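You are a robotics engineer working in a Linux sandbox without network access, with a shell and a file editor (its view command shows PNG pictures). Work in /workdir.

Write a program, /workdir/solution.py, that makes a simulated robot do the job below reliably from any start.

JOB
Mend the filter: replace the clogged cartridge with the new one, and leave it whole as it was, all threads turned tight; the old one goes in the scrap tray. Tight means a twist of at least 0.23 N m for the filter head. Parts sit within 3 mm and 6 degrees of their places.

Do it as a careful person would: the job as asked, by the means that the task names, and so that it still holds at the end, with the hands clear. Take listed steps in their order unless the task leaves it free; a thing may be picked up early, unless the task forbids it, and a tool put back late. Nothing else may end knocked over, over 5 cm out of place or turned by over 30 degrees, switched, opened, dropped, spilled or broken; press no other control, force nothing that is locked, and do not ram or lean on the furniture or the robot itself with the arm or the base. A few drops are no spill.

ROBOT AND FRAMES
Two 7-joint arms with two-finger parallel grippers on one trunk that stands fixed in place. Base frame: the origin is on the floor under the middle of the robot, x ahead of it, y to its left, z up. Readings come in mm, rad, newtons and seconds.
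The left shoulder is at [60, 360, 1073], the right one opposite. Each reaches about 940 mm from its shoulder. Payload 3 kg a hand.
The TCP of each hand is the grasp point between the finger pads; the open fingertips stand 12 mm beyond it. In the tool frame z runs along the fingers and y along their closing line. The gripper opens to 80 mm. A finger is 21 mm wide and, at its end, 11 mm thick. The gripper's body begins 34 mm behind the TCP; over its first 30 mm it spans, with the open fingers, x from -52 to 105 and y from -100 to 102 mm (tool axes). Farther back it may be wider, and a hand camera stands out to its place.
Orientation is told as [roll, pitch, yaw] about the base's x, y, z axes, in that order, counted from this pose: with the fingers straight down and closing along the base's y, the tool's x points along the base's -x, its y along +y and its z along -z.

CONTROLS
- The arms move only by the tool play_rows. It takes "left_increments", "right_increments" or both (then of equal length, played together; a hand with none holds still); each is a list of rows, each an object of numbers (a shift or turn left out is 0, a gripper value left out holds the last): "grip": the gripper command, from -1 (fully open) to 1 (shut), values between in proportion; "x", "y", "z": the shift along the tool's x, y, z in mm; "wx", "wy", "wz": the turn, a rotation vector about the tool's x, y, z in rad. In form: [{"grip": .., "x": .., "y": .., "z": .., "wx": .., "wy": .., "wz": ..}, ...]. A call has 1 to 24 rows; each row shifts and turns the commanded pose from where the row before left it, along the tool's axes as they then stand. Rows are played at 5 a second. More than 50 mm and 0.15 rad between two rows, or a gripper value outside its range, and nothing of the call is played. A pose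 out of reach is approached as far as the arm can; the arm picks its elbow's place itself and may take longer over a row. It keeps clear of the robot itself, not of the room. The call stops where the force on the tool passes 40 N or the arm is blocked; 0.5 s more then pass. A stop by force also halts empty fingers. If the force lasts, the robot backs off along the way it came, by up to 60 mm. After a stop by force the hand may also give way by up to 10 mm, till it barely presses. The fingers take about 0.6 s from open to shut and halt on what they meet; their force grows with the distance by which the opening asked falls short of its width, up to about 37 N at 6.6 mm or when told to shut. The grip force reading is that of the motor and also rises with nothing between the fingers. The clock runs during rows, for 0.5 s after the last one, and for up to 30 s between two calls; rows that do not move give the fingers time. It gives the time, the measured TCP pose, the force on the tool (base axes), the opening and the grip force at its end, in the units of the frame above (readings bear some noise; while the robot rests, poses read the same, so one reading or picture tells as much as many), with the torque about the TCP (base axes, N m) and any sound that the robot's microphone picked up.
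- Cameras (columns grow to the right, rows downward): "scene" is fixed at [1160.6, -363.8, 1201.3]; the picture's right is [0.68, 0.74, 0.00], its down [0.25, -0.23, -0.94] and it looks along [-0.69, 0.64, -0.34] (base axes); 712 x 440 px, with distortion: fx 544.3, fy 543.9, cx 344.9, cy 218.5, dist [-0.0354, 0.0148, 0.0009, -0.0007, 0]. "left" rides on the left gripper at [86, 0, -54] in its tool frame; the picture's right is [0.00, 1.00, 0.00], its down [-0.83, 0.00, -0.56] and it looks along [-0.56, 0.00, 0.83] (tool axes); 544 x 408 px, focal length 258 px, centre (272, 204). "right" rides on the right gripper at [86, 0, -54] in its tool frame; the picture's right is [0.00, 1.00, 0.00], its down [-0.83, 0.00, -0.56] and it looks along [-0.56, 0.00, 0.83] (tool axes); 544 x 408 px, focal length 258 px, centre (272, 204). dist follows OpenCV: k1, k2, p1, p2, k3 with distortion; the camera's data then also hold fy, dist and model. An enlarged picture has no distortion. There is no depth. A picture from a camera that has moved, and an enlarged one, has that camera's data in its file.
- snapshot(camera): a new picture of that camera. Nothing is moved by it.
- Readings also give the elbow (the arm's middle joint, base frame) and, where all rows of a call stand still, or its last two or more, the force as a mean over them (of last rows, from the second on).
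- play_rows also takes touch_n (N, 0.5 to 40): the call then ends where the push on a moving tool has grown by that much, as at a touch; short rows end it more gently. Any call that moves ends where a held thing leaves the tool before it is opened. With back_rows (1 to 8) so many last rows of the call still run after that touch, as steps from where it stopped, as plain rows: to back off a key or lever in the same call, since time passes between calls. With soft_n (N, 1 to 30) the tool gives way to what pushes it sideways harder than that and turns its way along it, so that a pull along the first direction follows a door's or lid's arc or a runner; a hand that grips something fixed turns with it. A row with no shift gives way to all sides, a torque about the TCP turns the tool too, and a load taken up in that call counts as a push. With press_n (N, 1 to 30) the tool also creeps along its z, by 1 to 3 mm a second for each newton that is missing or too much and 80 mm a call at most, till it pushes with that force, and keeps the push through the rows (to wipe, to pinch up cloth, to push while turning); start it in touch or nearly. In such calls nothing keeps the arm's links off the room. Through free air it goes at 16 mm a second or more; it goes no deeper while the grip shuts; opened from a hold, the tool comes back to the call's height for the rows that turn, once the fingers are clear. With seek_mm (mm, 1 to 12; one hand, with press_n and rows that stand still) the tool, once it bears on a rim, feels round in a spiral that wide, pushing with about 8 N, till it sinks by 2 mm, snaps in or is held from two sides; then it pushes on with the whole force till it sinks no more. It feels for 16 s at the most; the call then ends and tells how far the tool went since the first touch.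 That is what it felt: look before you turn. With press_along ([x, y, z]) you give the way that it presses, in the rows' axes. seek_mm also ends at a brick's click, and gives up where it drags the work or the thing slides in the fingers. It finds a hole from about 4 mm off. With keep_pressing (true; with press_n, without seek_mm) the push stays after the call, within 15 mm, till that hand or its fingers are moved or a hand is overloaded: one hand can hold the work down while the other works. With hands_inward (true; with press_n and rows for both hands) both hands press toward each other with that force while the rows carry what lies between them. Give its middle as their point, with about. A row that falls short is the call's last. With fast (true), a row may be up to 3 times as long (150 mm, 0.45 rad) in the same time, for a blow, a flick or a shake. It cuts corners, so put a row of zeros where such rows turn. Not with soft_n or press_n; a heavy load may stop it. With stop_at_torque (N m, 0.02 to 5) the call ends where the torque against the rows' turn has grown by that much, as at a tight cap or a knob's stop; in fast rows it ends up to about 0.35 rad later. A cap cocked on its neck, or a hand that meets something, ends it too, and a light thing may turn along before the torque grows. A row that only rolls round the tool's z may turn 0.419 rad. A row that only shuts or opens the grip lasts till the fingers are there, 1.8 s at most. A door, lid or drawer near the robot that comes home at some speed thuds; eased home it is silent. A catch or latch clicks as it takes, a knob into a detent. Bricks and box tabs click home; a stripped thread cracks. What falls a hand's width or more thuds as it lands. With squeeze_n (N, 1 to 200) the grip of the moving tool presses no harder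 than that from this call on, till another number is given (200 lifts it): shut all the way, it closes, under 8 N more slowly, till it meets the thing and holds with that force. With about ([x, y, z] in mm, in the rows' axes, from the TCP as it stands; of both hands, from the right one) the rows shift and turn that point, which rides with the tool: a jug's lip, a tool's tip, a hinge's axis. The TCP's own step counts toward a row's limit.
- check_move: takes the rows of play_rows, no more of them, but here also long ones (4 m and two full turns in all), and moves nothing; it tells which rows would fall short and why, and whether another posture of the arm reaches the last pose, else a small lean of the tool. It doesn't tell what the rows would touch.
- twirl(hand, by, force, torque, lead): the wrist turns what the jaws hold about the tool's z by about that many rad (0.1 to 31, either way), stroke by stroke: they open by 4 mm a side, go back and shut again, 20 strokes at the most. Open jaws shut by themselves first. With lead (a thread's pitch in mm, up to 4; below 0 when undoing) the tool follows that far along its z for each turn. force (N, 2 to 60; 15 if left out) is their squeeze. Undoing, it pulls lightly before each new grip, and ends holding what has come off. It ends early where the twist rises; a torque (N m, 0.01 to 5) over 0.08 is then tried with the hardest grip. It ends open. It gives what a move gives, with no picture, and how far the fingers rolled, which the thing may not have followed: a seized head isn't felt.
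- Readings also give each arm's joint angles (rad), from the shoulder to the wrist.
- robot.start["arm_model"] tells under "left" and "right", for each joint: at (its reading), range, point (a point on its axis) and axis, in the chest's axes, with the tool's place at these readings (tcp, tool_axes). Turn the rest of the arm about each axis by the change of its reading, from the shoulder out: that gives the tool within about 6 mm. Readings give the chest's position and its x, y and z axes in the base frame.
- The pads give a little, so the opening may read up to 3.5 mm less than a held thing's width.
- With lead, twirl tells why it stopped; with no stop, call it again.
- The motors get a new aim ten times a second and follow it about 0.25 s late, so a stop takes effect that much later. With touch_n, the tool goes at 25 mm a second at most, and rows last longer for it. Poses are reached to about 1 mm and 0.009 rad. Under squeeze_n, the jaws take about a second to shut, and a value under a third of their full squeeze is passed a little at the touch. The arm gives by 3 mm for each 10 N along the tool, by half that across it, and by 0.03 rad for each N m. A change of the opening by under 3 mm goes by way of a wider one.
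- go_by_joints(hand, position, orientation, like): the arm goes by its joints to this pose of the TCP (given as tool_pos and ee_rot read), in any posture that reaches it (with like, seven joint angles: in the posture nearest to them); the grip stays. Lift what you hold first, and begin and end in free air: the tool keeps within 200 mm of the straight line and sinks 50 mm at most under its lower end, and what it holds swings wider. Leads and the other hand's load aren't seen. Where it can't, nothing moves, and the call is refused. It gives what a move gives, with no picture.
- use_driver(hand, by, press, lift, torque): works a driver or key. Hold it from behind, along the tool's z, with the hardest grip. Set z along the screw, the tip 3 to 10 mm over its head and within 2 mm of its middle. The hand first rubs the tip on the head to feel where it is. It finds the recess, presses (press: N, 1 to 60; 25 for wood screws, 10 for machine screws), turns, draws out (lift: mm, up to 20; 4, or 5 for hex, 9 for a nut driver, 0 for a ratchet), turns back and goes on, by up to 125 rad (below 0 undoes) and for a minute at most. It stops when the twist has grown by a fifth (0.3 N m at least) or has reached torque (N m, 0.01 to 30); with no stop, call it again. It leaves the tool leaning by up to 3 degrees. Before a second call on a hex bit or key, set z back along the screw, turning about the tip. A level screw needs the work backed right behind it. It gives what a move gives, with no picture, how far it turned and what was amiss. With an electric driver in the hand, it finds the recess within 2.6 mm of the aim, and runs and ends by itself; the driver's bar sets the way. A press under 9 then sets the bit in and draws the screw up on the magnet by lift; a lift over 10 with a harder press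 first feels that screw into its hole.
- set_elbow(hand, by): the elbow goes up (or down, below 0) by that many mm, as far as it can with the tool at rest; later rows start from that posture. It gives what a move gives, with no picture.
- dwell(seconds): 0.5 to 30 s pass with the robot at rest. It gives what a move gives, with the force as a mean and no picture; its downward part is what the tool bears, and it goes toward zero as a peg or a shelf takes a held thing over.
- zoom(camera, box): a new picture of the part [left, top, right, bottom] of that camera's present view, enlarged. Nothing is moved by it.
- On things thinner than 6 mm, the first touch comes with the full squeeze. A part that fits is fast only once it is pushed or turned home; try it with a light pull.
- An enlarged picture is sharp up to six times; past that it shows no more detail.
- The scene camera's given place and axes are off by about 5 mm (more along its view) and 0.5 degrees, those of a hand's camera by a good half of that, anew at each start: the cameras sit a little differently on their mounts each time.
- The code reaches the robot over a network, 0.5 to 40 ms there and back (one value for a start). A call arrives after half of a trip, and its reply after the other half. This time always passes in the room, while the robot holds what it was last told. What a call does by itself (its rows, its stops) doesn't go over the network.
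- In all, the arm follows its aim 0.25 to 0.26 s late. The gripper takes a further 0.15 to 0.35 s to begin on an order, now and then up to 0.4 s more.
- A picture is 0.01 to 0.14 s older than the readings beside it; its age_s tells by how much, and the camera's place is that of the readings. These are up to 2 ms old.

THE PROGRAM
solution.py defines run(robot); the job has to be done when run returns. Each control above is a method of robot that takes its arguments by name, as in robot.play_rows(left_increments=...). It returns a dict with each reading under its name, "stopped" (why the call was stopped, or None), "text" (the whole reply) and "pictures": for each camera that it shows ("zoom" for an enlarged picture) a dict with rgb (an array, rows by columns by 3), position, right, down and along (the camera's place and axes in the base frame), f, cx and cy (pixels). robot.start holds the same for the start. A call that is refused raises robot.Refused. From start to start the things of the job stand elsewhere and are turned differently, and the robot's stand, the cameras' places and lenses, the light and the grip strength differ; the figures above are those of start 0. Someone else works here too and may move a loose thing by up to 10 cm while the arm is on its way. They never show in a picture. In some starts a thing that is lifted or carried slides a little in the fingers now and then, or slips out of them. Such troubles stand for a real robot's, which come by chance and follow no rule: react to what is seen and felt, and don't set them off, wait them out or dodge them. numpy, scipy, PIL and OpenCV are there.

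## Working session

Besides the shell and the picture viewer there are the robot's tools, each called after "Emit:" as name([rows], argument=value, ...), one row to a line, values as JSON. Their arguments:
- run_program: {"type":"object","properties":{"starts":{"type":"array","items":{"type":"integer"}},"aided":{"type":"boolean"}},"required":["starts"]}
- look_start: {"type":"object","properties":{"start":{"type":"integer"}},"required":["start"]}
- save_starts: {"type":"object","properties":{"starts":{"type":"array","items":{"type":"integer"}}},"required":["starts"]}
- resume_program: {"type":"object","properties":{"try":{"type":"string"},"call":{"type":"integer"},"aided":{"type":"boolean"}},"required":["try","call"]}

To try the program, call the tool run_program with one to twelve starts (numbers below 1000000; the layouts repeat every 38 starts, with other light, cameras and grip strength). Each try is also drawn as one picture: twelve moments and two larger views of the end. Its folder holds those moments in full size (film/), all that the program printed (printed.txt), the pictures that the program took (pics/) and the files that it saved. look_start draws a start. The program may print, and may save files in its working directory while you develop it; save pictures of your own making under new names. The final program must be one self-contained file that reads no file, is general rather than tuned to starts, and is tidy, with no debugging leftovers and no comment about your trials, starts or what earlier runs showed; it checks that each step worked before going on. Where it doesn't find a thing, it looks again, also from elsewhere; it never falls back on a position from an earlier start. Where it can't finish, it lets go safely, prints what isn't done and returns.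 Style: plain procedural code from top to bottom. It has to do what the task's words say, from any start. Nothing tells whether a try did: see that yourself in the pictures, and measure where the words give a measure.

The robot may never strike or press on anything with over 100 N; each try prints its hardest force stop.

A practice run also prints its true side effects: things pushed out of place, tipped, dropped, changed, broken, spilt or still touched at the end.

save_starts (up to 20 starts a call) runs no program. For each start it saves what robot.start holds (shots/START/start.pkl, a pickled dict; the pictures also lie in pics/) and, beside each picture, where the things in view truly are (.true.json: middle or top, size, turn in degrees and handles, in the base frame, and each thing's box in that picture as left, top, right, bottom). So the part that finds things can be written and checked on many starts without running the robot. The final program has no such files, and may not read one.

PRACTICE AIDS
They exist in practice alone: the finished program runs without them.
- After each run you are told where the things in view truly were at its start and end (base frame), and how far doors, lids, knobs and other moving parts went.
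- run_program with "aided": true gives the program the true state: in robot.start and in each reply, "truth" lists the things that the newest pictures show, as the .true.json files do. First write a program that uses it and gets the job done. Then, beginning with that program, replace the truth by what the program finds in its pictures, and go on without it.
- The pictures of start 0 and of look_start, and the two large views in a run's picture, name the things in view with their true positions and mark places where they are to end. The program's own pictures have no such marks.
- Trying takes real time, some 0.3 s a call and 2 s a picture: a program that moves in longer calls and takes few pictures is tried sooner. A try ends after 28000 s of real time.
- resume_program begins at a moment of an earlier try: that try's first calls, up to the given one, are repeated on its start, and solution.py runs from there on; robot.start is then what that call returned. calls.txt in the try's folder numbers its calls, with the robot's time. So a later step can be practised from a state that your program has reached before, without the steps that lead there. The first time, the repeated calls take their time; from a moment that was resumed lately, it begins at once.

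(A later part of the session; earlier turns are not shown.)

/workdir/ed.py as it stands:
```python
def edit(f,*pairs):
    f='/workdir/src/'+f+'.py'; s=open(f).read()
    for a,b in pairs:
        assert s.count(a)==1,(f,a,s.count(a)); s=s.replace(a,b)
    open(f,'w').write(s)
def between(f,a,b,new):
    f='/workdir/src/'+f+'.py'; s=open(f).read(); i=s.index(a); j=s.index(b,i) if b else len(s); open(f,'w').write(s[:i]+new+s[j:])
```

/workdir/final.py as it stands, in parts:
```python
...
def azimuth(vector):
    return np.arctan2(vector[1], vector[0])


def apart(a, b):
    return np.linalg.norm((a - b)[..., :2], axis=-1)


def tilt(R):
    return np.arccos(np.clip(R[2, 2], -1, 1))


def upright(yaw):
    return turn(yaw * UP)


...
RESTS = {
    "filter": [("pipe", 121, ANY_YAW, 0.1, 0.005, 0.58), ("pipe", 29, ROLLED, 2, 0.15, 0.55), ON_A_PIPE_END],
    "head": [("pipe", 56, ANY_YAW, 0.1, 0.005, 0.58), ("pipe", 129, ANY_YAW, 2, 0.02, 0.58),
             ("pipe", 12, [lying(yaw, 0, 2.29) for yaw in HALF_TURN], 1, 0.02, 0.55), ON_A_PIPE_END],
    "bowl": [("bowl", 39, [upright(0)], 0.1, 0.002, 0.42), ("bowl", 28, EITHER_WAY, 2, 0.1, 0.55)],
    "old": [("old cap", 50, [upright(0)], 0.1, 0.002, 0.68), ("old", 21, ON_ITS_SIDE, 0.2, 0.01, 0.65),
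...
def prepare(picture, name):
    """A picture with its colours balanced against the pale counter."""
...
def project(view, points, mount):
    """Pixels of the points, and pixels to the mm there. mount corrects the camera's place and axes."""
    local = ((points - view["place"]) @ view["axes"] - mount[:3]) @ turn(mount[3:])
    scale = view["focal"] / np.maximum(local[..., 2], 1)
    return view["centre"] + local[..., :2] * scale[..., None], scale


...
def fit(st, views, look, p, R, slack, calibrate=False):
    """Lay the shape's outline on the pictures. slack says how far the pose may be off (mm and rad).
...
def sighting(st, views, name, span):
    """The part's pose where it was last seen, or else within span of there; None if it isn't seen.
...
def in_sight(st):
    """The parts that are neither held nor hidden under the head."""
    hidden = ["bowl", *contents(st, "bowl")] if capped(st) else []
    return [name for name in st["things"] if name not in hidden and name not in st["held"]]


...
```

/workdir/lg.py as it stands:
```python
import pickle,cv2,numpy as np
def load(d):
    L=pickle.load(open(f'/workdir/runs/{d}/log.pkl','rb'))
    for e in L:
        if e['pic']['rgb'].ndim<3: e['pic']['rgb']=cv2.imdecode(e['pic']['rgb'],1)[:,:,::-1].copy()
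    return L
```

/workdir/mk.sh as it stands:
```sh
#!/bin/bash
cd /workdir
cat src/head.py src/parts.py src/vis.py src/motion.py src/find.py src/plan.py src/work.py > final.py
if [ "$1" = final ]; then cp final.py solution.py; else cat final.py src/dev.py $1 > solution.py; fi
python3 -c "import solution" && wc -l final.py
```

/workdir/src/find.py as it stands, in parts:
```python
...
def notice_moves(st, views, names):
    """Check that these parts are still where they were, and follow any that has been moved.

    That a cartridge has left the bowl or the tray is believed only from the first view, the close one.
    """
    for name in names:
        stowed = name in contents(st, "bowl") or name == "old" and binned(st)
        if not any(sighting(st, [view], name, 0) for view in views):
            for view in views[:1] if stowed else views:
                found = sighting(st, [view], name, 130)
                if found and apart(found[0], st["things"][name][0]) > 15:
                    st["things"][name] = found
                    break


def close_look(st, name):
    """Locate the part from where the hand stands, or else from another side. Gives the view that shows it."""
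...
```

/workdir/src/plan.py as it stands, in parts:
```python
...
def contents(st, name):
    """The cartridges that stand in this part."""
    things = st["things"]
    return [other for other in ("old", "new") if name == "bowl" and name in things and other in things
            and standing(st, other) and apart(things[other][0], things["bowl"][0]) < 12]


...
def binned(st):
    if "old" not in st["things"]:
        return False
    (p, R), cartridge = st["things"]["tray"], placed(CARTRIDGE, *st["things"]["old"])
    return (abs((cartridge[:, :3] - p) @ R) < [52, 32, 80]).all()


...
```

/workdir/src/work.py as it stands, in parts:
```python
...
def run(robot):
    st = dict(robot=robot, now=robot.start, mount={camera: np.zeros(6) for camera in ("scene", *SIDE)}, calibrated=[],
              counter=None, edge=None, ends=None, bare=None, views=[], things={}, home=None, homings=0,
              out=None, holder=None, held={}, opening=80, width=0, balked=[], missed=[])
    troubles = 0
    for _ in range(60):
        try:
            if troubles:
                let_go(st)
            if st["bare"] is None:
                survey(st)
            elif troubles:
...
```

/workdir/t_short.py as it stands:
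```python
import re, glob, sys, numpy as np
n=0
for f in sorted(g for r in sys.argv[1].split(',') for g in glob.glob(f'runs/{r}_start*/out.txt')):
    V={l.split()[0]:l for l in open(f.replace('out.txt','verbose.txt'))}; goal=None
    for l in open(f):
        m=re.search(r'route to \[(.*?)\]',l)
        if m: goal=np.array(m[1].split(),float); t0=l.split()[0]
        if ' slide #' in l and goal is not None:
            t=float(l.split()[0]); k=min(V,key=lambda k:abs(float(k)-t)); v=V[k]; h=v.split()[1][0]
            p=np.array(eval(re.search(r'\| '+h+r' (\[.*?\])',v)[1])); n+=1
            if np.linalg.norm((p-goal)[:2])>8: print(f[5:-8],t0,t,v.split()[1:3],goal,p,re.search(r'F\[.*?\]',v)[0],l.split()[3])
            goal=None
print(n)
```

Emit:
run_program(starts=[137,153,87,166,167,168,169,170,171,172,173,175], aided=true)

```text
start 137: the program ran to its end; ended at 715 s after 363 calls; force stops 0; side effects: none; picture: runs/041_start137/film.png
truly, at the start (base frame, mm): filter bowl middle [671.0, 260.0, 819.0], turned -88.0 degrees; new cartridge middle [811.0, 108.0, 830.0], turned 114.0 degrees; filter head middle [671.0, 260.0, 879.0], turned -88.0 degrees; tray top [682.0, 53.0, 784.0], turned -148.0 degrees; scrap tray middle [682.0, 53.0, 792.0], turned -148.0 degrees
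truly, at the end (base frame, mm): filter bowl middle [672.0, 261.0, 819.0], turned -90.0 degrees; filter head middle [672.0, 261.0, 879.0], turned -89.0 degrees; clogged cartridge middle [678.0, 50.0, 834.0], turned -91.0 degrees; tray top [682.0, 53.0, 784.0], turned -148.0 degrees
truly, parts that move: right upper drawer slides from 0 (shut) to 410 (open) mm: 0 at the start, 0 to 0 on the way, 0 at the end; counter cupboard door turns from 0 (shut) to 105 (open) degrees: 0 at the start, 0 to 0 on the way, 0 at the end

start 153: the program ran to its end; ended at 711 s after 367 calls; force stops 0; side effects: none; picture: runs/041_start153/film.png
truly, at the start (base frame, mm): filter bowl middle [769.0, 91.0, 819.0], turned -71.0 degrees; new cartridge middle [858.0, 28.0, 830.0], turned -85.0 degrees; filter head middle [769.0, 91.0, 879.0], turned -71.0 degrees; tray top [782.0, -110.0, 784.0], turned 111.0 degrees; scrap tray middle [782.0, -110.0, 792.0], turned 111.0 degrees
truly, at the end (base frame, mm): filter bowl middle [769.0, 92.0, 819.0], turned -72.0 degrees; filter head middle [769.0, 92.0, 879.0], turned -71.0 degrees; clogged cartridge middle [780.0, -112.0, 834.0], turned -66.0 degrees; tray top [782.0, -110.0, 784.0], turned 111.0 degrees
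truly, parts that move: right upper drawer slides from 0 (shut) to 410 (open) mm: 0 at the start, 0 to 0 on the way, 0 at the end; counter cupboard door turns from 0 (shut) to 105 (open) degrees: 0 at the start, 0 to 0 on the way, 0 at the end

start 87: the program ran to its end; ended at 790 s after 394 calls; force stops 0; side effects: none; picture: runs/041_start87/film.png
truly, at the start (base frame, mm): filter bowl middle [844.0, 235.0, 819.0], turned -53.0 degrees; new cartridge middle [907.0, 47.0, 830.0], turned 56.0 degrees; filter head middle [844.0, 235.0, 879.0], turned -53.0 degrees; tray top [759.0, 67.0, 784.0], turned -178.0 degrees
truly, at the end (base frame, mm): filter bowl middle [846.0, 234.0, 819.0], turned -52.0 degrees; new cartridge middle [846.0, 233.0, 835.0], turned 56.0 degrees; filter head middle [846.0, 234.0, 879.0], turned -53.0 degrees; clogged cartridge middle [758.0, 65.0, 834.0], turned -48.0 degrees; tray top [759.0, 67.0, 784.0], turned -178.0 degrees
truly, parts that move: right upper drawer slides from 0 (shut) to 410 (open) mm: 0 at the start, 0 to 0 on the way, 0 at the end; counter cupboard door turns from 0 (shut) to 105 (open) degrees: 0 at the start, 0 to 0 on the way, 0 at the end
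Trouble: a part slipped out of the fingers

start 166: the program ran to its end; ended at 740 s after 394 calls; force stops 0; side effects: none; picture: runs/041_start166/film.png
truly, at the start (base frame, mm): filter bowl middle [715.0, 68.0, 819.0], turned -101.0 degrees; new cartridge middle [808.0, 58.0, 830.0], turned 13.0 degrees; filter head middle [715.0, 68.0, 879.0], turned -101.0 degrees; tray top [710.0, -65.0, 784.0], turned 0.0 degrees; scrap tray middle [710.0, -65.0, 792.0], turned 0.0 degrees
truly, at the end (base frame, mm): filter bowl middle [715.0, 68.0, 819.0], turned -102.0 degrees; filter head middle [715.0, 68.0, 879.0], turned -101.0 degrees; clogged cartridge middle [708.0, -64.0, 834.0], turned -112.0 degrees; tray top [710.0, -65.0, 784.0], turned 0.0 degrees
truly, parts that move: counter cupboard door turns from 0 (shut) to 105 (open) degrees: 0 at the start, 0 to 0 on the way, 0 at the end; right upper drawer slides from 0 (shut) to 410 (open) mm: 0 at the start, 0 to 0 on the way, 0 at the end

start 167: the program ran to its end; ended at 704 s after 357 calls; force stops 0; side effects: none; picture: runs/041_start167/film.png
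truly, at the start (base frame, mm): filter bowl middle [668.0, 30.0, 819.0], turned -25.0 degrees; new cartridge middle [772.0, -46.0, 830.0], turned -42.0 degrees; filter head middle [668.0, 30.0, 879.0], turned -25.0 degrees; tray top [710.0, -165.0, 784.0], turned 0.0 degrees; scrap tray middle [710.0, -165.0, 792.0], turned 0.0 degrees; lid middle [930.0, 300.0, 828.0], turned -90.0 degrees; body butter jar middle [930.0, 300.0, 805.0], turned -90.0 degrees
truly, at the end (base frame, mm): filter bowl middle [668.0, 29.0, 819.0], turned -23.0 degrees; filter head middle [668.0, 29.0, 879.0], turned -25.0 degrees; clogged cartridge middle [710.0, -165.0, 834.0], turned -21.0 degrees; tray top [710.0, -165.0, 784.0], turned 0.0 degrees
truly, parts that move: counter cupboard door turns from 0 (shut) to 105 (open) degrees: 0 at the start, 0 to 0 on the way, 0 at the end; right upper drawer slides from 0 (shut) to 410 (open) mm: 0 at the start, 0 to 0 on the way, 0 at the end

start 168: the program ran to its end; ended at 826 s after 392 calls; force stops 0; side effects: none; picture: runs/041_start168/film.png
truly, at the start (base frame, mm): filter bowl middle [641.0, 243.0, 819.0], turned -57.0 degrees; new cartridge middle [728.0, 307.0, 830.0], turned 141.0 degrees; filter head middle [641.0, 243.0, 879.0], turned -57.0 degrees; tray top [722.0, 105.0, 784.0], turned -101.0 degrees; scrap tray middle [722.0, 105.0, 792.0], turned -101.0 degrees
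truly, at the end (base frame, mm): filter bowl middle [582.0, 99.0, 819.0], turned -57.0 degrees; new cartridge middle [728.0, 307.0, 830.0], turned 141.0 degrees; filter head middle [582.0, 99.0, 879.0], turned -57.0 degrees; tray top [722.0, 105.0, 784.0], turned -101.0 degrees
truly, parts that move: right upper drawer slides from 0 (shut) to 410 (open) mm: 0 at the start, 0 to 0 on the way, 0 at the end; counter cupboard door turns from 0 (shut) to 105 (open) degrees: 0 at the start, 0 to 0 on the way, 0 at the end
Trouble: something was moved
Trouble: something was moved
Trouble: something was moved
Trouble: something was moved
Trouble: something was moved
Trouble: something was moved
Trouble: something was moved
Trouble: something was moved
Not done: the cartridge is not replaced

start 169: the program ran to its end; ended at 694 s after 350 calls; force stops 0; side effects: none; picture: runs/041_start169/film.png
truly, at the start (base frame, mm): filter bowl middle [636.0, 136.0, 819.0], turned -112.0 degrees; new cartridge middle [767.0, 183.0, 830.0], turned 35.0 degrees; filter head middle [636.0, 136.0, 879.0], turned -112.0 degrees; tray top [660.0, -65.0, 784.0], turned 0.0 degrees; scrap tray middle [660.0, -65.0, 792.0], turned 0.0 degrees
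truly, at the end (base frame, mm): filter bowl middle [636.0, 135.0, 819.0], turned -112.0 degrees; filter head middle [636.0, 135.0, 879.0], turned -112.0 degrees; clogged cartridge middle [657.0, -65.0, 834.0], turned -113.0 degrees; tray top [660.0, -65.0, 784.0], turned 0.0 degrees
truly, parts that move: counter cupboard door turns from 0 (shut) to 105 (open) degrees: 0 at the start, 0 to 0 on the way, 0 at the end; right upper drawer slides from 0 (shut) to 410 (open) mm: 0 at the start, 0 to 0 on the way, 0 at the end

start 170: the program ran to its end; ended at 717 s after 362 calls; force stops 0; side effects: none; picture: runs/041_start170/film.png
truly, at the start (base frame, mm): filter bowl middle [740.0, 115.0, 819.0], turned -90.0 degrees; new cartridge middle [662.0, 16.0, 830.0], turned -96.0 degrees; filter head middle [740.0, 115.0, 879.0], turned -90.0 degrees; tray top [710.0, -165.0, 784.0], turned 0.0 degrees; scrap tray middle [710.0, -165.0, 792.0], turned 0.0 degrees
truly, at the end (base frame, mm): filter bowl middle [742.0, 116.0, 819.0], turned -90.0 degrees; filter head middle [742.0, 116.0, 879.0], turned -90.0 degrees; clogged cartridge middle [710.0, -167.0, 834.0], turned -90.0 degrees; tray top [710.0, -165.0, 784.0], turned 0.0 degrees
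truly, parts that move: right upper drawer slides from 0 (shut) to 410 (open) mm: 0 at the start, 0 to 0 on the way, 0 at the end; counter cupboard door turns from 0 (shut) to 105 (open) degrees: 0 at the start, 0 to 0 on the way, 0 at the end

start 171: the program ran to its end; ended at 719 s after 359 calls; force stops 0; side effects: none; picture: runs/041_start171/film.png
truly, at the start (base frame, mm): filter bowl middle [750.0, 257.0, 819.0], turned -72.0 degrees; new cartridge middle [663.0, 303.0, 830.0], turned 3.0 degrees; filter head middle [750.0, 257.0, 879.0], turned -72.0 degrees; tray top [710.0, -15.0, 784.0], turned 0.0 degrees; scrap tray middle [710.0, -15.0, 792.0], turned 0.0 degrees
truly, at the end (base frame, mm): filter bowl middle [750.0, 258.0, 819.0], turned -69.0 degrees; filter head middle [750.0, 258.0, 879.0], turned -71.0 degrees; clogged cartridge middle [707.0, -15.0, 834.0], turned -67.0 degrees; tray top [710.0, -15.0, 784.0], turned 0.0 degrees
truly, parts that move: right upper drawer slides from 0 (shut) to 410 (open) mm: 0 at the start, 0 to 0 on the way, 0 at the end; counter cupboard door turns from 0 (shut) to 105 (open) degrees: 0 at the start, 0 to 0 on the way, 0 at the end

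start 172: the program ran to its end; ended at 670 s after 342 calls; force stops 0; side effects: none; picture: runs/041_start172/film.png
truly, at the start (base frame, mm): filter bowl middle [789.0, 53.0, 819.0], turned -71.0 degrees; new cartridge middle [743.0, 198.0, 830.0], turned 39.0 degrees; filter head middle [789.0, 53.0, 879.0], turned -71.0 degrees; tray top [652.0, 1.0, 784.0], turned -167.0 degrees; scrap tray middle [652.0, 1.0, 792.0], turned -167.0 degrees
truly, at the end (base frame, mm): filter bowl middle [789.0, 52.0, 819.0], turned -69.0 degrees; filter head middle [789.0, 52.0, 879.0], turned -70.0 degrees; clogged cartridge middle [651.0, 1.0, 834.0], turned -23.0 degrees; tray top [652.0, 1.0, 784.0], turned -167.0 degrees
truly, parts that move: right upper drawer slides from 0 (shut) to 410 (open) mm: 0 at the start, 0 to 0 on the way, 0 at the end; counter cupboard door turns from 0 (shut) to 105 (open) degrees: 0 at the start, 0 to 0 on the way, 0 at the end

start 173: the program ran to its end; ended at 675 s after 337 calls; force stops 0; side effects: none; picture: runs/041_start173/film.png
truly, at the start (base frame, mm): filter bowl middle [709.0, -8.0, 819.0], turned -13.0 degrees; new cartridge middle [595.0, 68.0, 830.0], turned 24.0 degrees; filter head middle [709.0, -8.0, 879.0], turned -13.0 degrees; tray top [610.0, -165.0, 784.0], turned 0.0 degrees; scrap tray middle [610.0, -165.0, 792.0], turned 0.0 degrees; lid middle [830.0, 300.0, 828.0], turned -90.0 degrees; body butter jar middle [830.0, 300.0, 805.0], turned -90.0 degrees
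truly, at the end (base frame, mm): filter bowl middle [709.0, -6.0, 819.0], turned -14.0 degrees; new cartridge middle [709.0, -7.0, 835.0], turned 22.0 degrees; filter head middle [709.0, -6.0, 879.0], turned -14.0 degrees; clogged cartridge middle [607.0, -165.0, 834.0], turned -23.0 degrees; tray top [610.0, -165.0, 784.0], turned 0.0 degrees; scrap tray middle [610.0, -165.0, 792.0], turned 0.0 degrees
truly, parts that move: counter cupboard door turns from 0 (shut) to 105 (open) degrees: 0 at the start, 0 to 0 on the way, 0 at the end

start 175: the program ran to its end; ended at 719 s after 361 calls; force stops 0; side effects: none; picture: runs/041_start175/film.png
truly, at the start (base frame, mm): filter bowl middle [671.0, 260.0, 819.0], turned -88.0 degrees; new cartridge middle [811.0, 108.0, 830.0], turned 114.0 degrees; filter head middle [671.0, 260.0, 879.0], turned -88.0 degrees; tray top [682.0, 53.0, 784.0], turned -148.0 degrees; scrap tray middle [682.0, 53.0, 792.0], turned -148.0 degrees
truly, at the end (base frame, mm): filter bowl middle [670.0, 260.0, 819.0], turned -92.0 degrees; filter head middle [670.0, 260.0, 879.0], turned -89.0 degrees; clogged cartridge middle [678.0, 54.0, 834.0], turned -91.0 degrees; tray top [682.0, 53.0, 784.0], turned -148.0 degrees
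truly, parts that move: right upper drawer slides from 0 (shut) to 410 (open) mm: 0 at the start, 0 to 0 on the way, 0 at the end; counter cupboard door turns from 0 (shut) to 105 (open) degrees: 0 at the start, 0 to 0 on the way, 0 at the end
```

```bash
cd /workdir; cut -c1-260 runs/041_start168/out.txt | head -60; grep -c NOTICED runs/04[01]_*/out.txt runs/039_*/out.txt | grep -v ":0"
```

```text
   0.0  survey 
   0.0   first_sight counter 772.5 tray [716.7 100.  785. ] err [-5.3 -5.  -7. ] dyaw 11.0 tilt 0/0 <<<< | filter [637.1 241.9 893.5] err [-3.9 -1.1 -7.5] dyaw 57.0 tilt 0/0 <<<< | new [732.  305.8 822.5] err [ 4.  -1.2 -7.5] tilt 0/0 <<<< [5s]
  43.7   calibrate left counter 779.9 mount [1.2 2.7 2.6] [-0.1  0.1  0. ] [640.7 243.8 900.9] err [-0.3  0.8 -0.1] dyaw 0.3 tilt 0/0 [0.84, 0.85] [8s]
  47.4   front_edge 535.7124750687005 
  49.4   front_edge 534.7124750687005 
  53.4   locate #[5] new [727.5 308.4 829.9] err [-0.5  1.4 -0.1] tilt 0/0 [1.0] 
  55.8   locate #[6] tray [720.9 107.3 792.4] err [-1.1  2.3  0.4] dyaw 0.4 tilt 0/0 [0.97] 
  59.1  survey bare 2430 ends (np.float64(-194.65976104166987), np.float64(638.35068973177)) scene [-3.7 -0.5 -5.6] 
  59.1  shift filter at_the_edge
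  64.8   locate #[8] filter [640.4 243.9 900.9] err [-0.6  0.9 -0.1] dyaw -0.0 tilt 0/0 [0.84] 
  74.5   seize filter l [640.5 244.4 903.7] yaw -1.00 lean 0.00 w 24.0 dz 0.5 
  74.5   route to [581.5 100.3 903.2] n 13 z [17, 17, 17, 17, 17] 
  79.4   slide #11 filter [582.3  99.8 917.1] err [0.3 0.8 0.1] dyaw -0.0 tilt 0/0 True True [ 0.  -0.3 -0.5] [-0.2  0.2  0.1] 
  82.8   release l [581.3 100.7 903.8] yaw -1.00 lean 0.00 w 24.0 ['filter [581.5 100.4 901.5]']
  86.8   locate #[12] filter [581.8  99.4 900.9] err [-0.2  0.4 -0.1] dyaw 0.0 tilt 0/0 [0.84] 
 101.5  calibrate right counter 779.9 mount [-3.4  0.  -3.7] [ 0.1 -0.1  0. ] [581.5  98.7 900.9] err [-0.5 -0.3 -0.1] dyaw 0.1 tilt 0/0 [0.77, 0.77] [9s]
 101.5  clamp filter
 128.0   locate #[16] filter [581.5  99.8 900.9] err [-0.5  0.8 -0.1] dyaw -0.0 tilt 0/0 [0.82] 
 128.0   NOTICED new [727.5 308.4 829.9] -> [878.2 405.6 829.9] err [150.2  98.6  -0.1] tilt 0/0 <<<<
 128.0   !! clamp Trouble('something was moved')
 128.0  AT l [580.8  98.9 968.9] yaw -1.00 lean 0.01 w 80.0 #18 bowl [582.0, 99.0, 819.0] y-57.0 t0 | new [728.0, 307.0, 830.0] y141.0 t0 | head [582.0, 99.0, 879.0] y-57.0 t0 | tray [722.0, 105.0, 792.0] y-101.0 t0
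 128.0  let_go 
 134.6  look_over 
 145.6   locate #[20] tray [720.8 107.1 792.4] err [-1.2  2.1  0.4] dyaw 0.5 tilt 0/0 [0.88] 
 147.5   locate #[21] filter [581.6 100.6 900.9] err [-0.3  1.6 -0.1] dyaw -0.4 tilt 0/0 [0.83] 
 150.6   locate #[22] new NOT FOUND [0.0] 
 154.0   locate #[22, 23] new NOT FOUND [0.0, 0.59, 0.2, 0.0, 0.19, 0.04, 0.22, 0.02, 0.02, 0.0, 0.36, 0.21, 0.36, 0.01, 0.02, 0.08] 
 158.7   locate #[24] new NOT FOUND [0.0] 
 165.4   locate #[24, 25] new NOT FOUND [0.0, 0.57, 0.24, 0.08, 0.22, 0.22, 0.22, 0.13, 0.17, 0.22, 0.24, 0.22, 0.26, 0.22, 0.18] [3s]
 174.7   locate #[26] new NOT FOUND [0.0] 
 178.1   locate #[26, 27] new NOT FOUND [0.0, 0.49, 0.14, 0.36, 0.31, 0.36, 0.21, 0.15, 0.13, 0.15, 0.29, 0.32, 0.15, 0.14, 0.26, 0.12] [5s]
 186.1   locate #[28] new NOT FOUND [0.0] 
 192.8   locate #[28, 29] new NOT FOUND [0.0, 0.07, 0.01, 0.02, 0.02, 0.0, 0.03, 0.08, 0.02, 0.0, 0.07, 0.08, 0.0, 0.06] [4s]
 201.7   locate #[30] new NOT FOUND [0.0] 
 205.1   locate #[30, 31] new [729.8 307.8 829.9] err [ 1.8  0.8 -0.1] tilt 0/0 [0.0, 1.0, 0.3, 0.33, 0.16, 0.16, 0.23, 0.15, 0.19, 0.27, 0.28, 0.27, 0.22, 0.26, 0.2, 0.08] [6s]
 205.1  clamp filter
 225.9   locate #[32] filter [581.4  99.9 900.9] err [-0.6  0.9 -0.1] dyaw -0.1 tilt 0/0 [0.85] 
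 225.9   NOTICED new [729.8 307.8 829.9] -> [878.6 405.  829.9] err [150.6  98.   -0.1] tilt 0/0 <<<<
 225.9   !! clamp Trouble('something was moved')
 225.9  AT l [581.8 100.8 968.6] yaw -1.00 lean 0.00 w 80.0 #34 bowl [582.0, 99.0, 819.0] y-57.0 t0 | new [728.0, 307.0, 830.0] y141.0 t0 | head [582.0, 99.0, 879.0] y-57.0 t0 | tray [722.0, 105.0, 792.0] y-101.0 t0
 225.9  let_go 
 232.7  look_over 
 243.6   locate #[36] tray [720.7 107.1 792.4] err [-1.3  2.1  0.4] dyaw 0.4 tilt 0/0 [0.98] 
 245.6   locate #[37] filter [580.8 100.3 900.9] err [-1.2  1.3 -0.1] dyaw 0.4 tilt 0/0 [0.85] 
 248.7   locate #[38] new NOT FOUND [0.0] 
 252.2   locate #[38, 39] new NOT FOUND [0.0, 0.57, 0.2, 0.0, 0.2, 0.22, 0.23, 0.03, 0.0, 0.05, 0.37, 0.21, 0.37, 0.01, 0.03, 0.07] [3s]
 257.3   locate #[40] new NOT FOUND [0.0] 
 264.1   locate #[40, 41] new NOT FOUND [0.0, 0.57, 0.22, 0.08, 0.22, 0.12, 0.22, 0.22, 0.16, 0.23, 0.21, 0.26, 0.13, 0.22, 0.23] [3s]
 273.6   locate #[42] new NOT FOUND [0.0] 
 277.0   locate #[42, 43] new NOT FOUND [0.0, 0.6, 0.17, 0.32, 0.4, 0.36, 0.12, 0.14, 0.18, 0.13, 0.42, 0.39, 0.2, 0.22, 0.11, 0.14] [6s]
 285.4   locate #[44] new NOT FOUND [0.0] 
 292.1   locate #[44, 45] new NOT FOUND [0.0, 0.07, 0.01, 0.02, 0.0, 0.08, 0.03, 0.02, 0.02, 0.05, 0.02, 0.02, 0.07, 0.0] [5s]
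 301.5   locate #[46] new NOT FOUND [0.0] 
 304.9   locate #[46, 47] new [729.9 308.1 829.9] err [ 1.9  1.1 -0.1] tilt 0/0 [0.0, 1.0, 0.28, 0.33, 0.13, 0.2, 0.19, 0.09, 0.29, 0.25, 0.21, 0.25, 0.22, 0.29, 0.24, 0.18] [6s]
 304.9  clamp filter
 327.4   locate #[48] filter [581.7  99.4 900.9] err [-0.3  0.4 -0.1] dyaw -0.0 tilt 0/0 [0.84] 
 327.4   NOTICED new [729.9 308.1 829.9] -> [878.  404.6 829.9] err [150.   97.6  -0.1] tilt 0/0 <<<<
 327.4   !! clamp Trouble('something was moved')
 327.4  AT l [581.4 100.3 969.3] yaw -0.99 lean 0.00 w 80.0 #50 bowl [582.0, 99.0, 819.0] y-57.0 t0 | new [728.0, 307.0, 830.0] y141.0 t0 | head [582.0, 99.0, 879.0] y-57.0 t0 | tray [722.0, 105.0, 792.0] y-101.0 t0
 327.4  let_go 
runs/041_start168/out.txt:8
```

```bash
cd /workdir && python3 - <<'E'
import lg, numpy as np, cv2
from PIL import Image
import final as F
from final import *
L=lg.load('041_start168'); ims=[]
for n in (16,17):
    e=L[n]; v=prepare(e['pic'],e['camera']); im=e['pic']['rgb'].copy()
    st=dict(mount=e['mount'],things=dict(L[16]['things']),counter=e['counter'],edge=e['edge'],bare=e['bare'],missed=[])
    print(n,e['camera'],sighting(st,[v],'new',0),sighting(st,[v],'new',130))
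    for p,c in(([727.5,308.4,877],(255,0,0)),([878.2,405.6,877],(255,255,0))):
        px=project(v,np.array([p]),e['mount'][e['camera']])[0][0]; cv2.circle(im,tuple(map(int,px)),14,c,1)
    ims.append(np.pad(im,((0,440-im.shape[0]),(0,0),(0,0))))
Image.fromarray(np.hstack(ims)).save('v/a.png')
E
grep -H NOTICED runs/0[23]*/out.txt | cut -c1-190 | head -40
```

```text
16 left None None
17 scene None (array([880.08872235, 405.20043936, 829.89481782]), array([[ 9.99999995e-01,  2.63527738e-08,  9.59365425e-05],
       [ 8.85498021e-09,  9.99999933e-01, -3.66990005e-04],
       [-9.59365457e-05,  3.66990004e-04,  9.99999928e-01]]))
runs/030_start46/out.txt:  56.4   NOTICED tray [679.5 -83.9 792.4] -> [ 659.8 -100.4  792.4] err [ -0.2 -35.4   0.4] dyaw -0.4 tilt 0/0 <<<<
runs/032_start64/out.txt:  59.2   NOTICED tray [744.9 -50.3 792.2] -> [762.4 -29.  792.2] err [-2.6 -0.   0.2] dyaw -0.6 tilt 0/0
runs/036_start143/out.txt: 339.1   NOTICED old [ 628.6 -148.7  833.8] -> [ 648.6 -190.5  833.8] err [ 19.6 -41.5  -0.2] tilt 0/0 <<<<
runs/036_start143/out.txt: 390.6   NOTICED new [530.4 -40.  834.8] -> [550.7 -83.2 829.8] err [ 20.7 -43.2  -5.2] tilt 0/0 <<<<
runs/036_start143/out.txt: 427.4   NOTICED old [ 628.4 -150.   833.8] -> [ 646.8 -185.6  829.8] err [ 17.8 -35.6  -4.2] tilt 0/0 <<<<
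runs/036_start143/out.txt: 469.5   NOTICED new [550.7 -83.2 829.8] -> [555.9  -4.6 829.8] err [ 25.9 -45.6  -5.2] tilt 0/0 <<<<
runs/036_start143/out.txt: 511.2   NOTICED new [555.9  -4.6 829.8] -> [529.7  41.5 834.8] err [-0.3  0.5 -0.2] tilt 0/0
runs/036_start143/out.txt: 511.2   NOTICED old [ 628.  -149.9  833.8] -> [ 645.  -183.   829.8] err [ 17.  -33.   -4.2] tilt 0/0 <<<<
runs/036_start143/out.txt: 551.6   NOTICED new [531.9  41.8 834.2] -> [556.4  -4.5 829.8] err [ 24.4 -46.5  -5.2] tilt 0/0 <<<<
runs/036_start143/out.txt: 593.3   NOTICED new [556.4  -4.5 829.8] -> [531.2  42.  834.8] err [-0.8 -0.  -0.2] tilt 0/0
runs/036_start143/out.txt: 593.3   NOTICED old [ 627.6 -148.5  833.8] -> [ 646.5 -186.1  833.8] err [ 18.5 -37.1  -0.2] tilt 0/0 <<<<
runs/036_start143/out.txt: 631.5   NOTICED new [531.1  42.3 834.9] -> [557.1  -4.1 829.8] err [ 25.1 -45.1  -5.2] tilt 0/0 <<<<
runs/036_start143/out.txt: 669.0   NOTICED new [557.1  -4.1 829.8] -> [532.   41.6 834.8] err [ 0.   0.6 -0.2] tilt 0/0
runs/036_start143/out.txt: 669.0   NOTICED old [ 628.1 -149.4  833.8] -> [ 646.5 -186.1  833.8] err [ 18.5 -37.1  -0.2] tilt 0/0 <<<<
runs/036_start143/out.txt: 704.1   NOTICED new [533.2  40.3 834.8] -> [554.5  -5.4 829.8] err [ 22.5 -45.4  -5.2] tilt 0/0 <<<<
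runs/036_start143/out.txt: 740.0   NOTICED new [554.5  -5.4 829.8] -> [531.5  40.8 834.8] err [-0.5  0.8 -0.2] tilt 0/0
runs/036_start143/out.txt: 740.0   NOTICED old [ 628.  -149.8  833.8] -> [ 645.7 -184.9  829.8] err [ 17.7 -34.9  -4.2] tilt 0/0 <<<<
runs/036_start143/out.txt: 777.1   NOTICED new [532.6  40.9 835. ] -> [555.4  -4.6 829.8] err [ 23.4 -45.6  -5.2] tilt 0/0 <<<<
runs/036_start143/out.txt: 816.5   NOTICED new [555.4  -4.6 829.8] -> [531.8  40.9 834.8] err [-0.2 -0.1 -0.2] tilt 0/0
runs/036_start143/out.txt: 816.5   NOTICED old [ 626.8 -150.1  833.8] -> [ 644.3 -182.4  829.8] err [ 17.3 -32.4  -4.2] tilt 0/0 <<<<
runs/036_start143/out.txt: 853.6   NOTICED new [532.5  40.2 834.8] -> [555.1 -15.1 829.8] err [ 23.1 -56.1  -5.2] tilt 0/0 <<<<
runs/036_start143/out.txt: 892.1   NOTICED new [555.1 -15.1 829.8] -> [531.2  40.9 834.8] err [-0.8 -0.1 -0.2] tilt 0/0
runs/036_start143/out.txt: 892.1   NOTICED old [ 627.9 -148.   833.8] -> [ 646.8 -189.3  833.8] err [ 18.8 -41.3  -0.2] tilt 0/0 <<<<
runs/036_start143/out.txt: 932.9   NOTICED new [533.1  41.6 835. ] -> [557.8  -3.6 829.8] err [ 24.8 -45.6  -5.2] tilt 0/0 <<<<
runs/036_start143/out.txt: 971.9   NOTICED new [557.8  -3.6 829.8] -> [532.9  42.  834.8] err [-0.1 -0.  -0.2] tilt 0/0
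runs/036_start143/out.txt: 971.9   NOTICED old [ 627.8 -150.2  833.8] -> [ 645.4 -185.3  829.8] err [ 17.4 -35.3  -4.2] tilt 0/0 <<<<
runs/036_start143/out.txt:1009.0   NOTICED new [531.4  42.7 834.7] -> [556.6  -3.6 829.8] err [ 24.6 -45.6  -5.2] tilt 0/0 <<<<
runs/036_start143/out.txt:1044.5   NOTICED new [556.6  -3.6 829.8] -> [531.4  42.2 834.8] err [-0.6  0.2 -0.2] tilt 0/0
runs/036_start143/out.txt:1044.5   NOTICED old [ 628.1 -149.8  833.8] -> [ 645.3 -181.7  829.8] err [ 16.3 -31.7  -4.2] tilt 0/0 <<<<
runs/036_start143/out.txt:1082.3   NOTICED new [533.   41.9 834.1] -> [556.1  -5.2 829.8] err [ 24.1 -46.2  -5.2] tilt 0/0 <<<<
runs/036_start143/out.txt:1120.6   NOTICED new [556.1  -5.2 829.8] -> [531.3  41.5 834.8] err [-0.7  0.5 -0.2] tilt 0/0
runs/036_start143/out.txt:1120.6   NOTICED old [ 628.9 -149.8  833.8] -> [ 646.2 -183.2  829.8] err [ 17.2 -33.2  -4.2] tilt 0/0 <<<<
runs/036_start143/out.txt:1156.0   NOTICED new [532.3  40.8 834.8] -> [554.9  -7.2 829.8] err [ 21.9 -47.2  -5.2] tilt 0/0 <<<<
runs/036_start143/out.txt:1191.6   NOTICED new [554.9  -7.2 829.8] -> [532.2  40.5 834.8] err [-0.8  0.5 -0.2] tilt 0/0
runs/036_start143/out.txt:1191.6   NOTICED old [ 627.4 -149.2  833.8] -> [ 646.4 -189.7  833.8] err [ 18.4 -40.7  -0.2] tilt 0/0 <<<<
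runs/036_start143/out.txt:1231.0   NOTICED new [531.9  40.4 834.6] -> [554.4  -5.4 829.8] err [ 23.4 -45.4  -5.2] tilt 0/0 <<<<
runs/036_start143/out.txt:1268.8   NOTICED new [554.4  -5.4 829.8] -> [531.1  40.5 834.8] err [ 0.1  0.5 -0.2] tilt 0/0
runs/036_start143/out.txt:1268.8   NOTICED old [ 627.7 -149.4  833.8] -> [ 644.8 -181.9  829.8] err [ 16.8 -31.9  -4.2] tilt 0/0 <<<<
runs/036_start143/out.txt:1304.5   NOTICED new [531.4  41.  834.4] -> [554.6 -15.7 829.8] err [ 23.6 -56.7  -5.2] tilt 0/0 <<<<
runs/036_start143/out.txt:1338.8   NOTICED new [554.6 -15.7 829.8] -> [531.2  40.8 834.8] err [ 0.2 -0.2 -0.2] tilt 0/0
```

View /workdir/v/a.png

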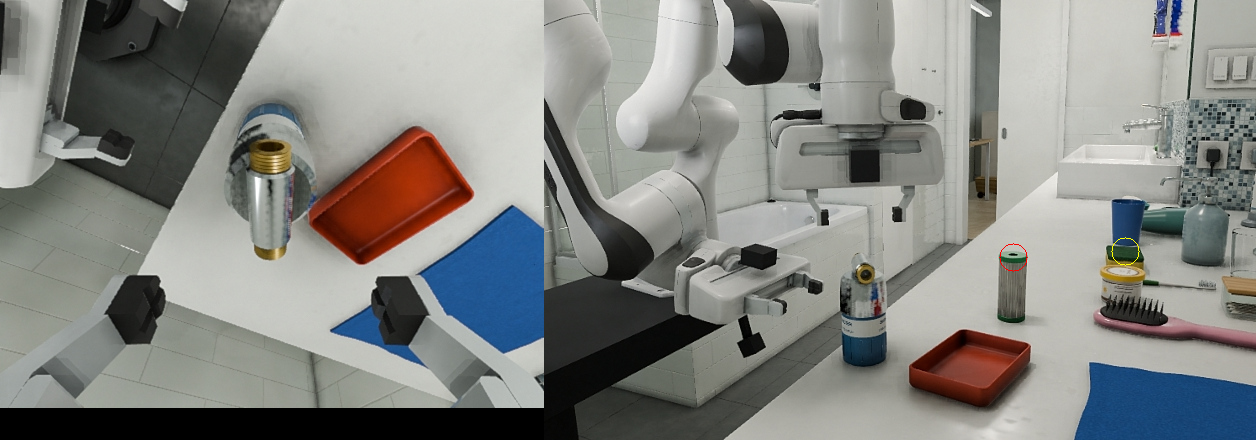

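```bash
cd /workdir && cat > t_conf.py <<'E'
import sys, glob, pickle, numpy as np, cv2, collections
from final import *
np.set_printoptions(precision=2,suppress=True,linewidth=200)
N={'old':'clogged cartridge','new':'new cartridge','head':'filter head','filter':'filter head','tray':'scrap tray','bowl':'filter bowl'}; R=collections.defaultdict(list)
for d in sorted(glob.glob('runs/03[79]_*')+glob.glob('runs/04*_*'))[int(sys.argv[1])::2]:
    L=pickle.load(open(d+'/log.pkl','rb')); k=0
    for n,e in enumerate(L):
        if e['camera']!='scene' or e['caller'][-1]!='hover' or k>6: continue
        k+=1; T={t['name']:t for t in e['truth'] or []}
        v=prepare(dict(e['pic'],rgb=cv2.imdecode(e['pic']['rgb'],1)[:,:,::-1].copy()),'scene'); st=dict(e,missed=[])
        for name in in_sight(st):
            p,Q=e['things'][name]
            if tilt(Q)>.2 or N[name] not in T or apart(np.array(T[N[name]]['centre'],float),p)>6: continue
            look=RESTS[name][0][0]; q,_,s=fit(st,[v],look,p,upright(azimuth(Q[:,0])),[10,10,.1,.002,.002,.2]); R[name].append((apart(p,q),s,RESTS[name][0][5],d[5:],n))
pickle.dump(R,open(f'v/conf{sys.argv[1]}.pkl','wb'))
E
python3 t_conf.py 0 & python3 t_conf.py 1; wait; python3 - <<'E'
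import pickle,numpy as np
np.set_printoptions(precision=2,suppress=True,linewidth=200)
A,B=[pickle.load(open(f'/workdir/v/conf{k}.pkl','rb')) for k in(0,1)]
for n in A:
    r=A[n]+B[n]; a=np.array([x[:3] for x in r]); print(n,len(a),'shift',np.percentile(a[:,0],[50,90,99]),'share',np.percentile(a[:,1],[1,10,50]),'unconfirmed old/new',(a[:,1]+.15<=a[:,2]).mean().round(2),(a[:,1]+.15*(a[:,0]<15)<=a[:,2]).mean().round(2))
print([x for x in A['new']+B['new'] if '168' in x[3]][:2])
E
```

```text
tray 330 shift [0.77 3.37 5.23] share [0.4  0.63 0.89] unconfirmed old/new 0.01 0.01
filter 137 shift [ 4.44  9.24 13.85] share [0.   0.5  0.72] unconfirmed old/new 0.04 0.04
new 263 shift [ 4.9   7.38 11.73] share [0.   0.48 1.  ] unconfirmed old/new 0.25 0.25
head 193 shift [ 3.55  8.51 14.39] share [0.04 0.48 0.73] unconfirmed old/new 0.07 0.08
bowl 153 shift [ 3.87  8.2  12.64] share [0.22 0.47 0.7 ] unconfirmed old/new 0.03 0.03
old 222 shift [ 2.96  5.92 10.61] share [0.02 0.56 1.  ] unconfirmed old/new 0.1 0.1
[(np.float64(3.487887949035863), np.float64(0.525), 0.68, '041_start168', 9), (np.float64(3.487887949035863), np.float64(0.525), 0.68, '041_start168', 17)]
```

```bash
cd /workdir && python3 - <<'E'
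from ed import *
edit('find',
('''    That a cartridge has left the bowl or the tray is believed only from the first view, the close one.
    """
    for name in names:
        stowed = name in contents(st, "bowl") or name == "old" and binned(st)
        if not any(sighting(st, [view], name, 0) for view in views):
            for view in views[:1] if stowed else views:
                found = sighting(st, [view], name, 130)
                if found and apart(found[0], st["things"][name][0]) > 15:
                    st["things"][name] = found
                    break
''','''    That a cartridge has left the bowl or the tray is believed only from the first view, the close one.
    A passing glance is easily misled, so each part is followed only once in this way.
    """
    for name in names:
        stowed = name in contents(st, "bowl") or name == "old" and binned(st)
        if name not in st["followed"] and not any(sighting(st, [view], name, 0) for view in views):
            for view in views[:1] if stowed else views:
                found = sighting(st, [view], name, 110)
                if found and 15 < apart(found[0], st["things"][name][0]) < 115:
                    st["things"][name] = found
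                    st["followed"].append(name)
                    break
'''))
edit('work',('balked=[], missed=[])','balked=[], missed=[], followed=[])'))
E
./mk.sh; grep -H "NOT FOUND" runs/0{39,40,41}_*/out.txt | grep -v "start168\|040_start137" | cut -c1-150; python3 t_short.py 041; grep -H "!!\|STOP.*block\|SOUND" runs/041*/out.txt | grep -v start168 | cut -c1-200
```

```text
1488 final.py
runs/039_start126/out.txt: 297.4   locate #[22] head NOT FOUND [0.0] 
runs/039_start126/out.txt: 515.4   locate #[46] head NOT FOUND [0.0] 
runs/040_start134/out.txt:  90.1   locate #[14] filter NOT FOUND [0.0] 
runs/040_start162/out.txt: 372.3   locate #[30] bowl NOT FOUND [0.11, 0.29] 
runs/040_start163/out.txt: 415.4   locate #[40] bowl NOT FOUND [0.15, 0.01, 0.15, 0.08] 
runs/040_start163/out.txt: 433.7   locate #[42] bowl NOT FOUND [0.05, 0.24, 0.05] 
runs/041_start87/out.txt: 481.5   locate #[39] bowl NOT FOUND [0.05, 0.05, 0.26] 
68
runs/041_start87/out.txt: 276.0   !! undo_thread Slip('a part slipped out of the fingers')
```

```bash
cd /workdir && ls && cat mk.sh && ./mk.sh && wc -l src/*.py solution.py final.py
```

```text
drop.py
drop_a.py
ds.py
e1.py
e2.py
e3.py
e4.py
e5.py
e6.py
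e7.py
e8.py
ed.py
final.py
final_v1.py
fp_rows.pkl
kin.py
lg.py
lib.py
lp.py
mk.sh
mkvar.py
mont.py
ov.py
pics
pipe_rows.pkl
runs
scene_rows.pkl
sheet.py
shots
show.sh
solution.py
src
src_bak1
src_bak2
src_bak3
src_bak4
src_bak5
start0
t_bowl.py
t_bowl2.py
t_cal.py
t_cen.py
t_coarse.py
t_conf.py
t_dim.py
t_end.py
t_fall.py
t_fall2.py
t_first.py
t_first2.py
t_first3.py
t_fp.py
t_h2.py
t_hand.py
t_held.py
t_hue.py
t_job.py
t_lean.py
t_pic.py
t_pipe.py
t_plan.py
t_post.py
t_route.py
t_scene.py
t_short.py
t_show.py
t_slide.py
t_slide2.py
t_sta.py
t_tray.py
t_weak.py
t_why.py
t_yaw.py
t_yaw2.py
tr.py
v
va.py
vb.py
vc.py
vd.py
vl.py
x.py
x_short.py
#!/bin/bash
cd /workdir
cat src/head.py src/parts.py src/vis.py src/motion.py src/find.py src/plan.py src/work.py > final.py
if [ "$1" = final ]; then cp final.py solution.py; else cat final.py src/dev.py $1 > solution.py; fi
python3 -c "import solution" && wc -l final.py
1488 final.py
   213 src/a_main.py
    79 src/a_motion.py
   117 src/dev.py
     2 src/edges.py
   259 src/find.py
    92 src/head.py
   141 src/motion.py
    67 src/parts.py
   319 src/plan.py
   138 src/vis.py
   472 src/work.py
  1605 solution.py
  1488 final.py
  4992 total
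```

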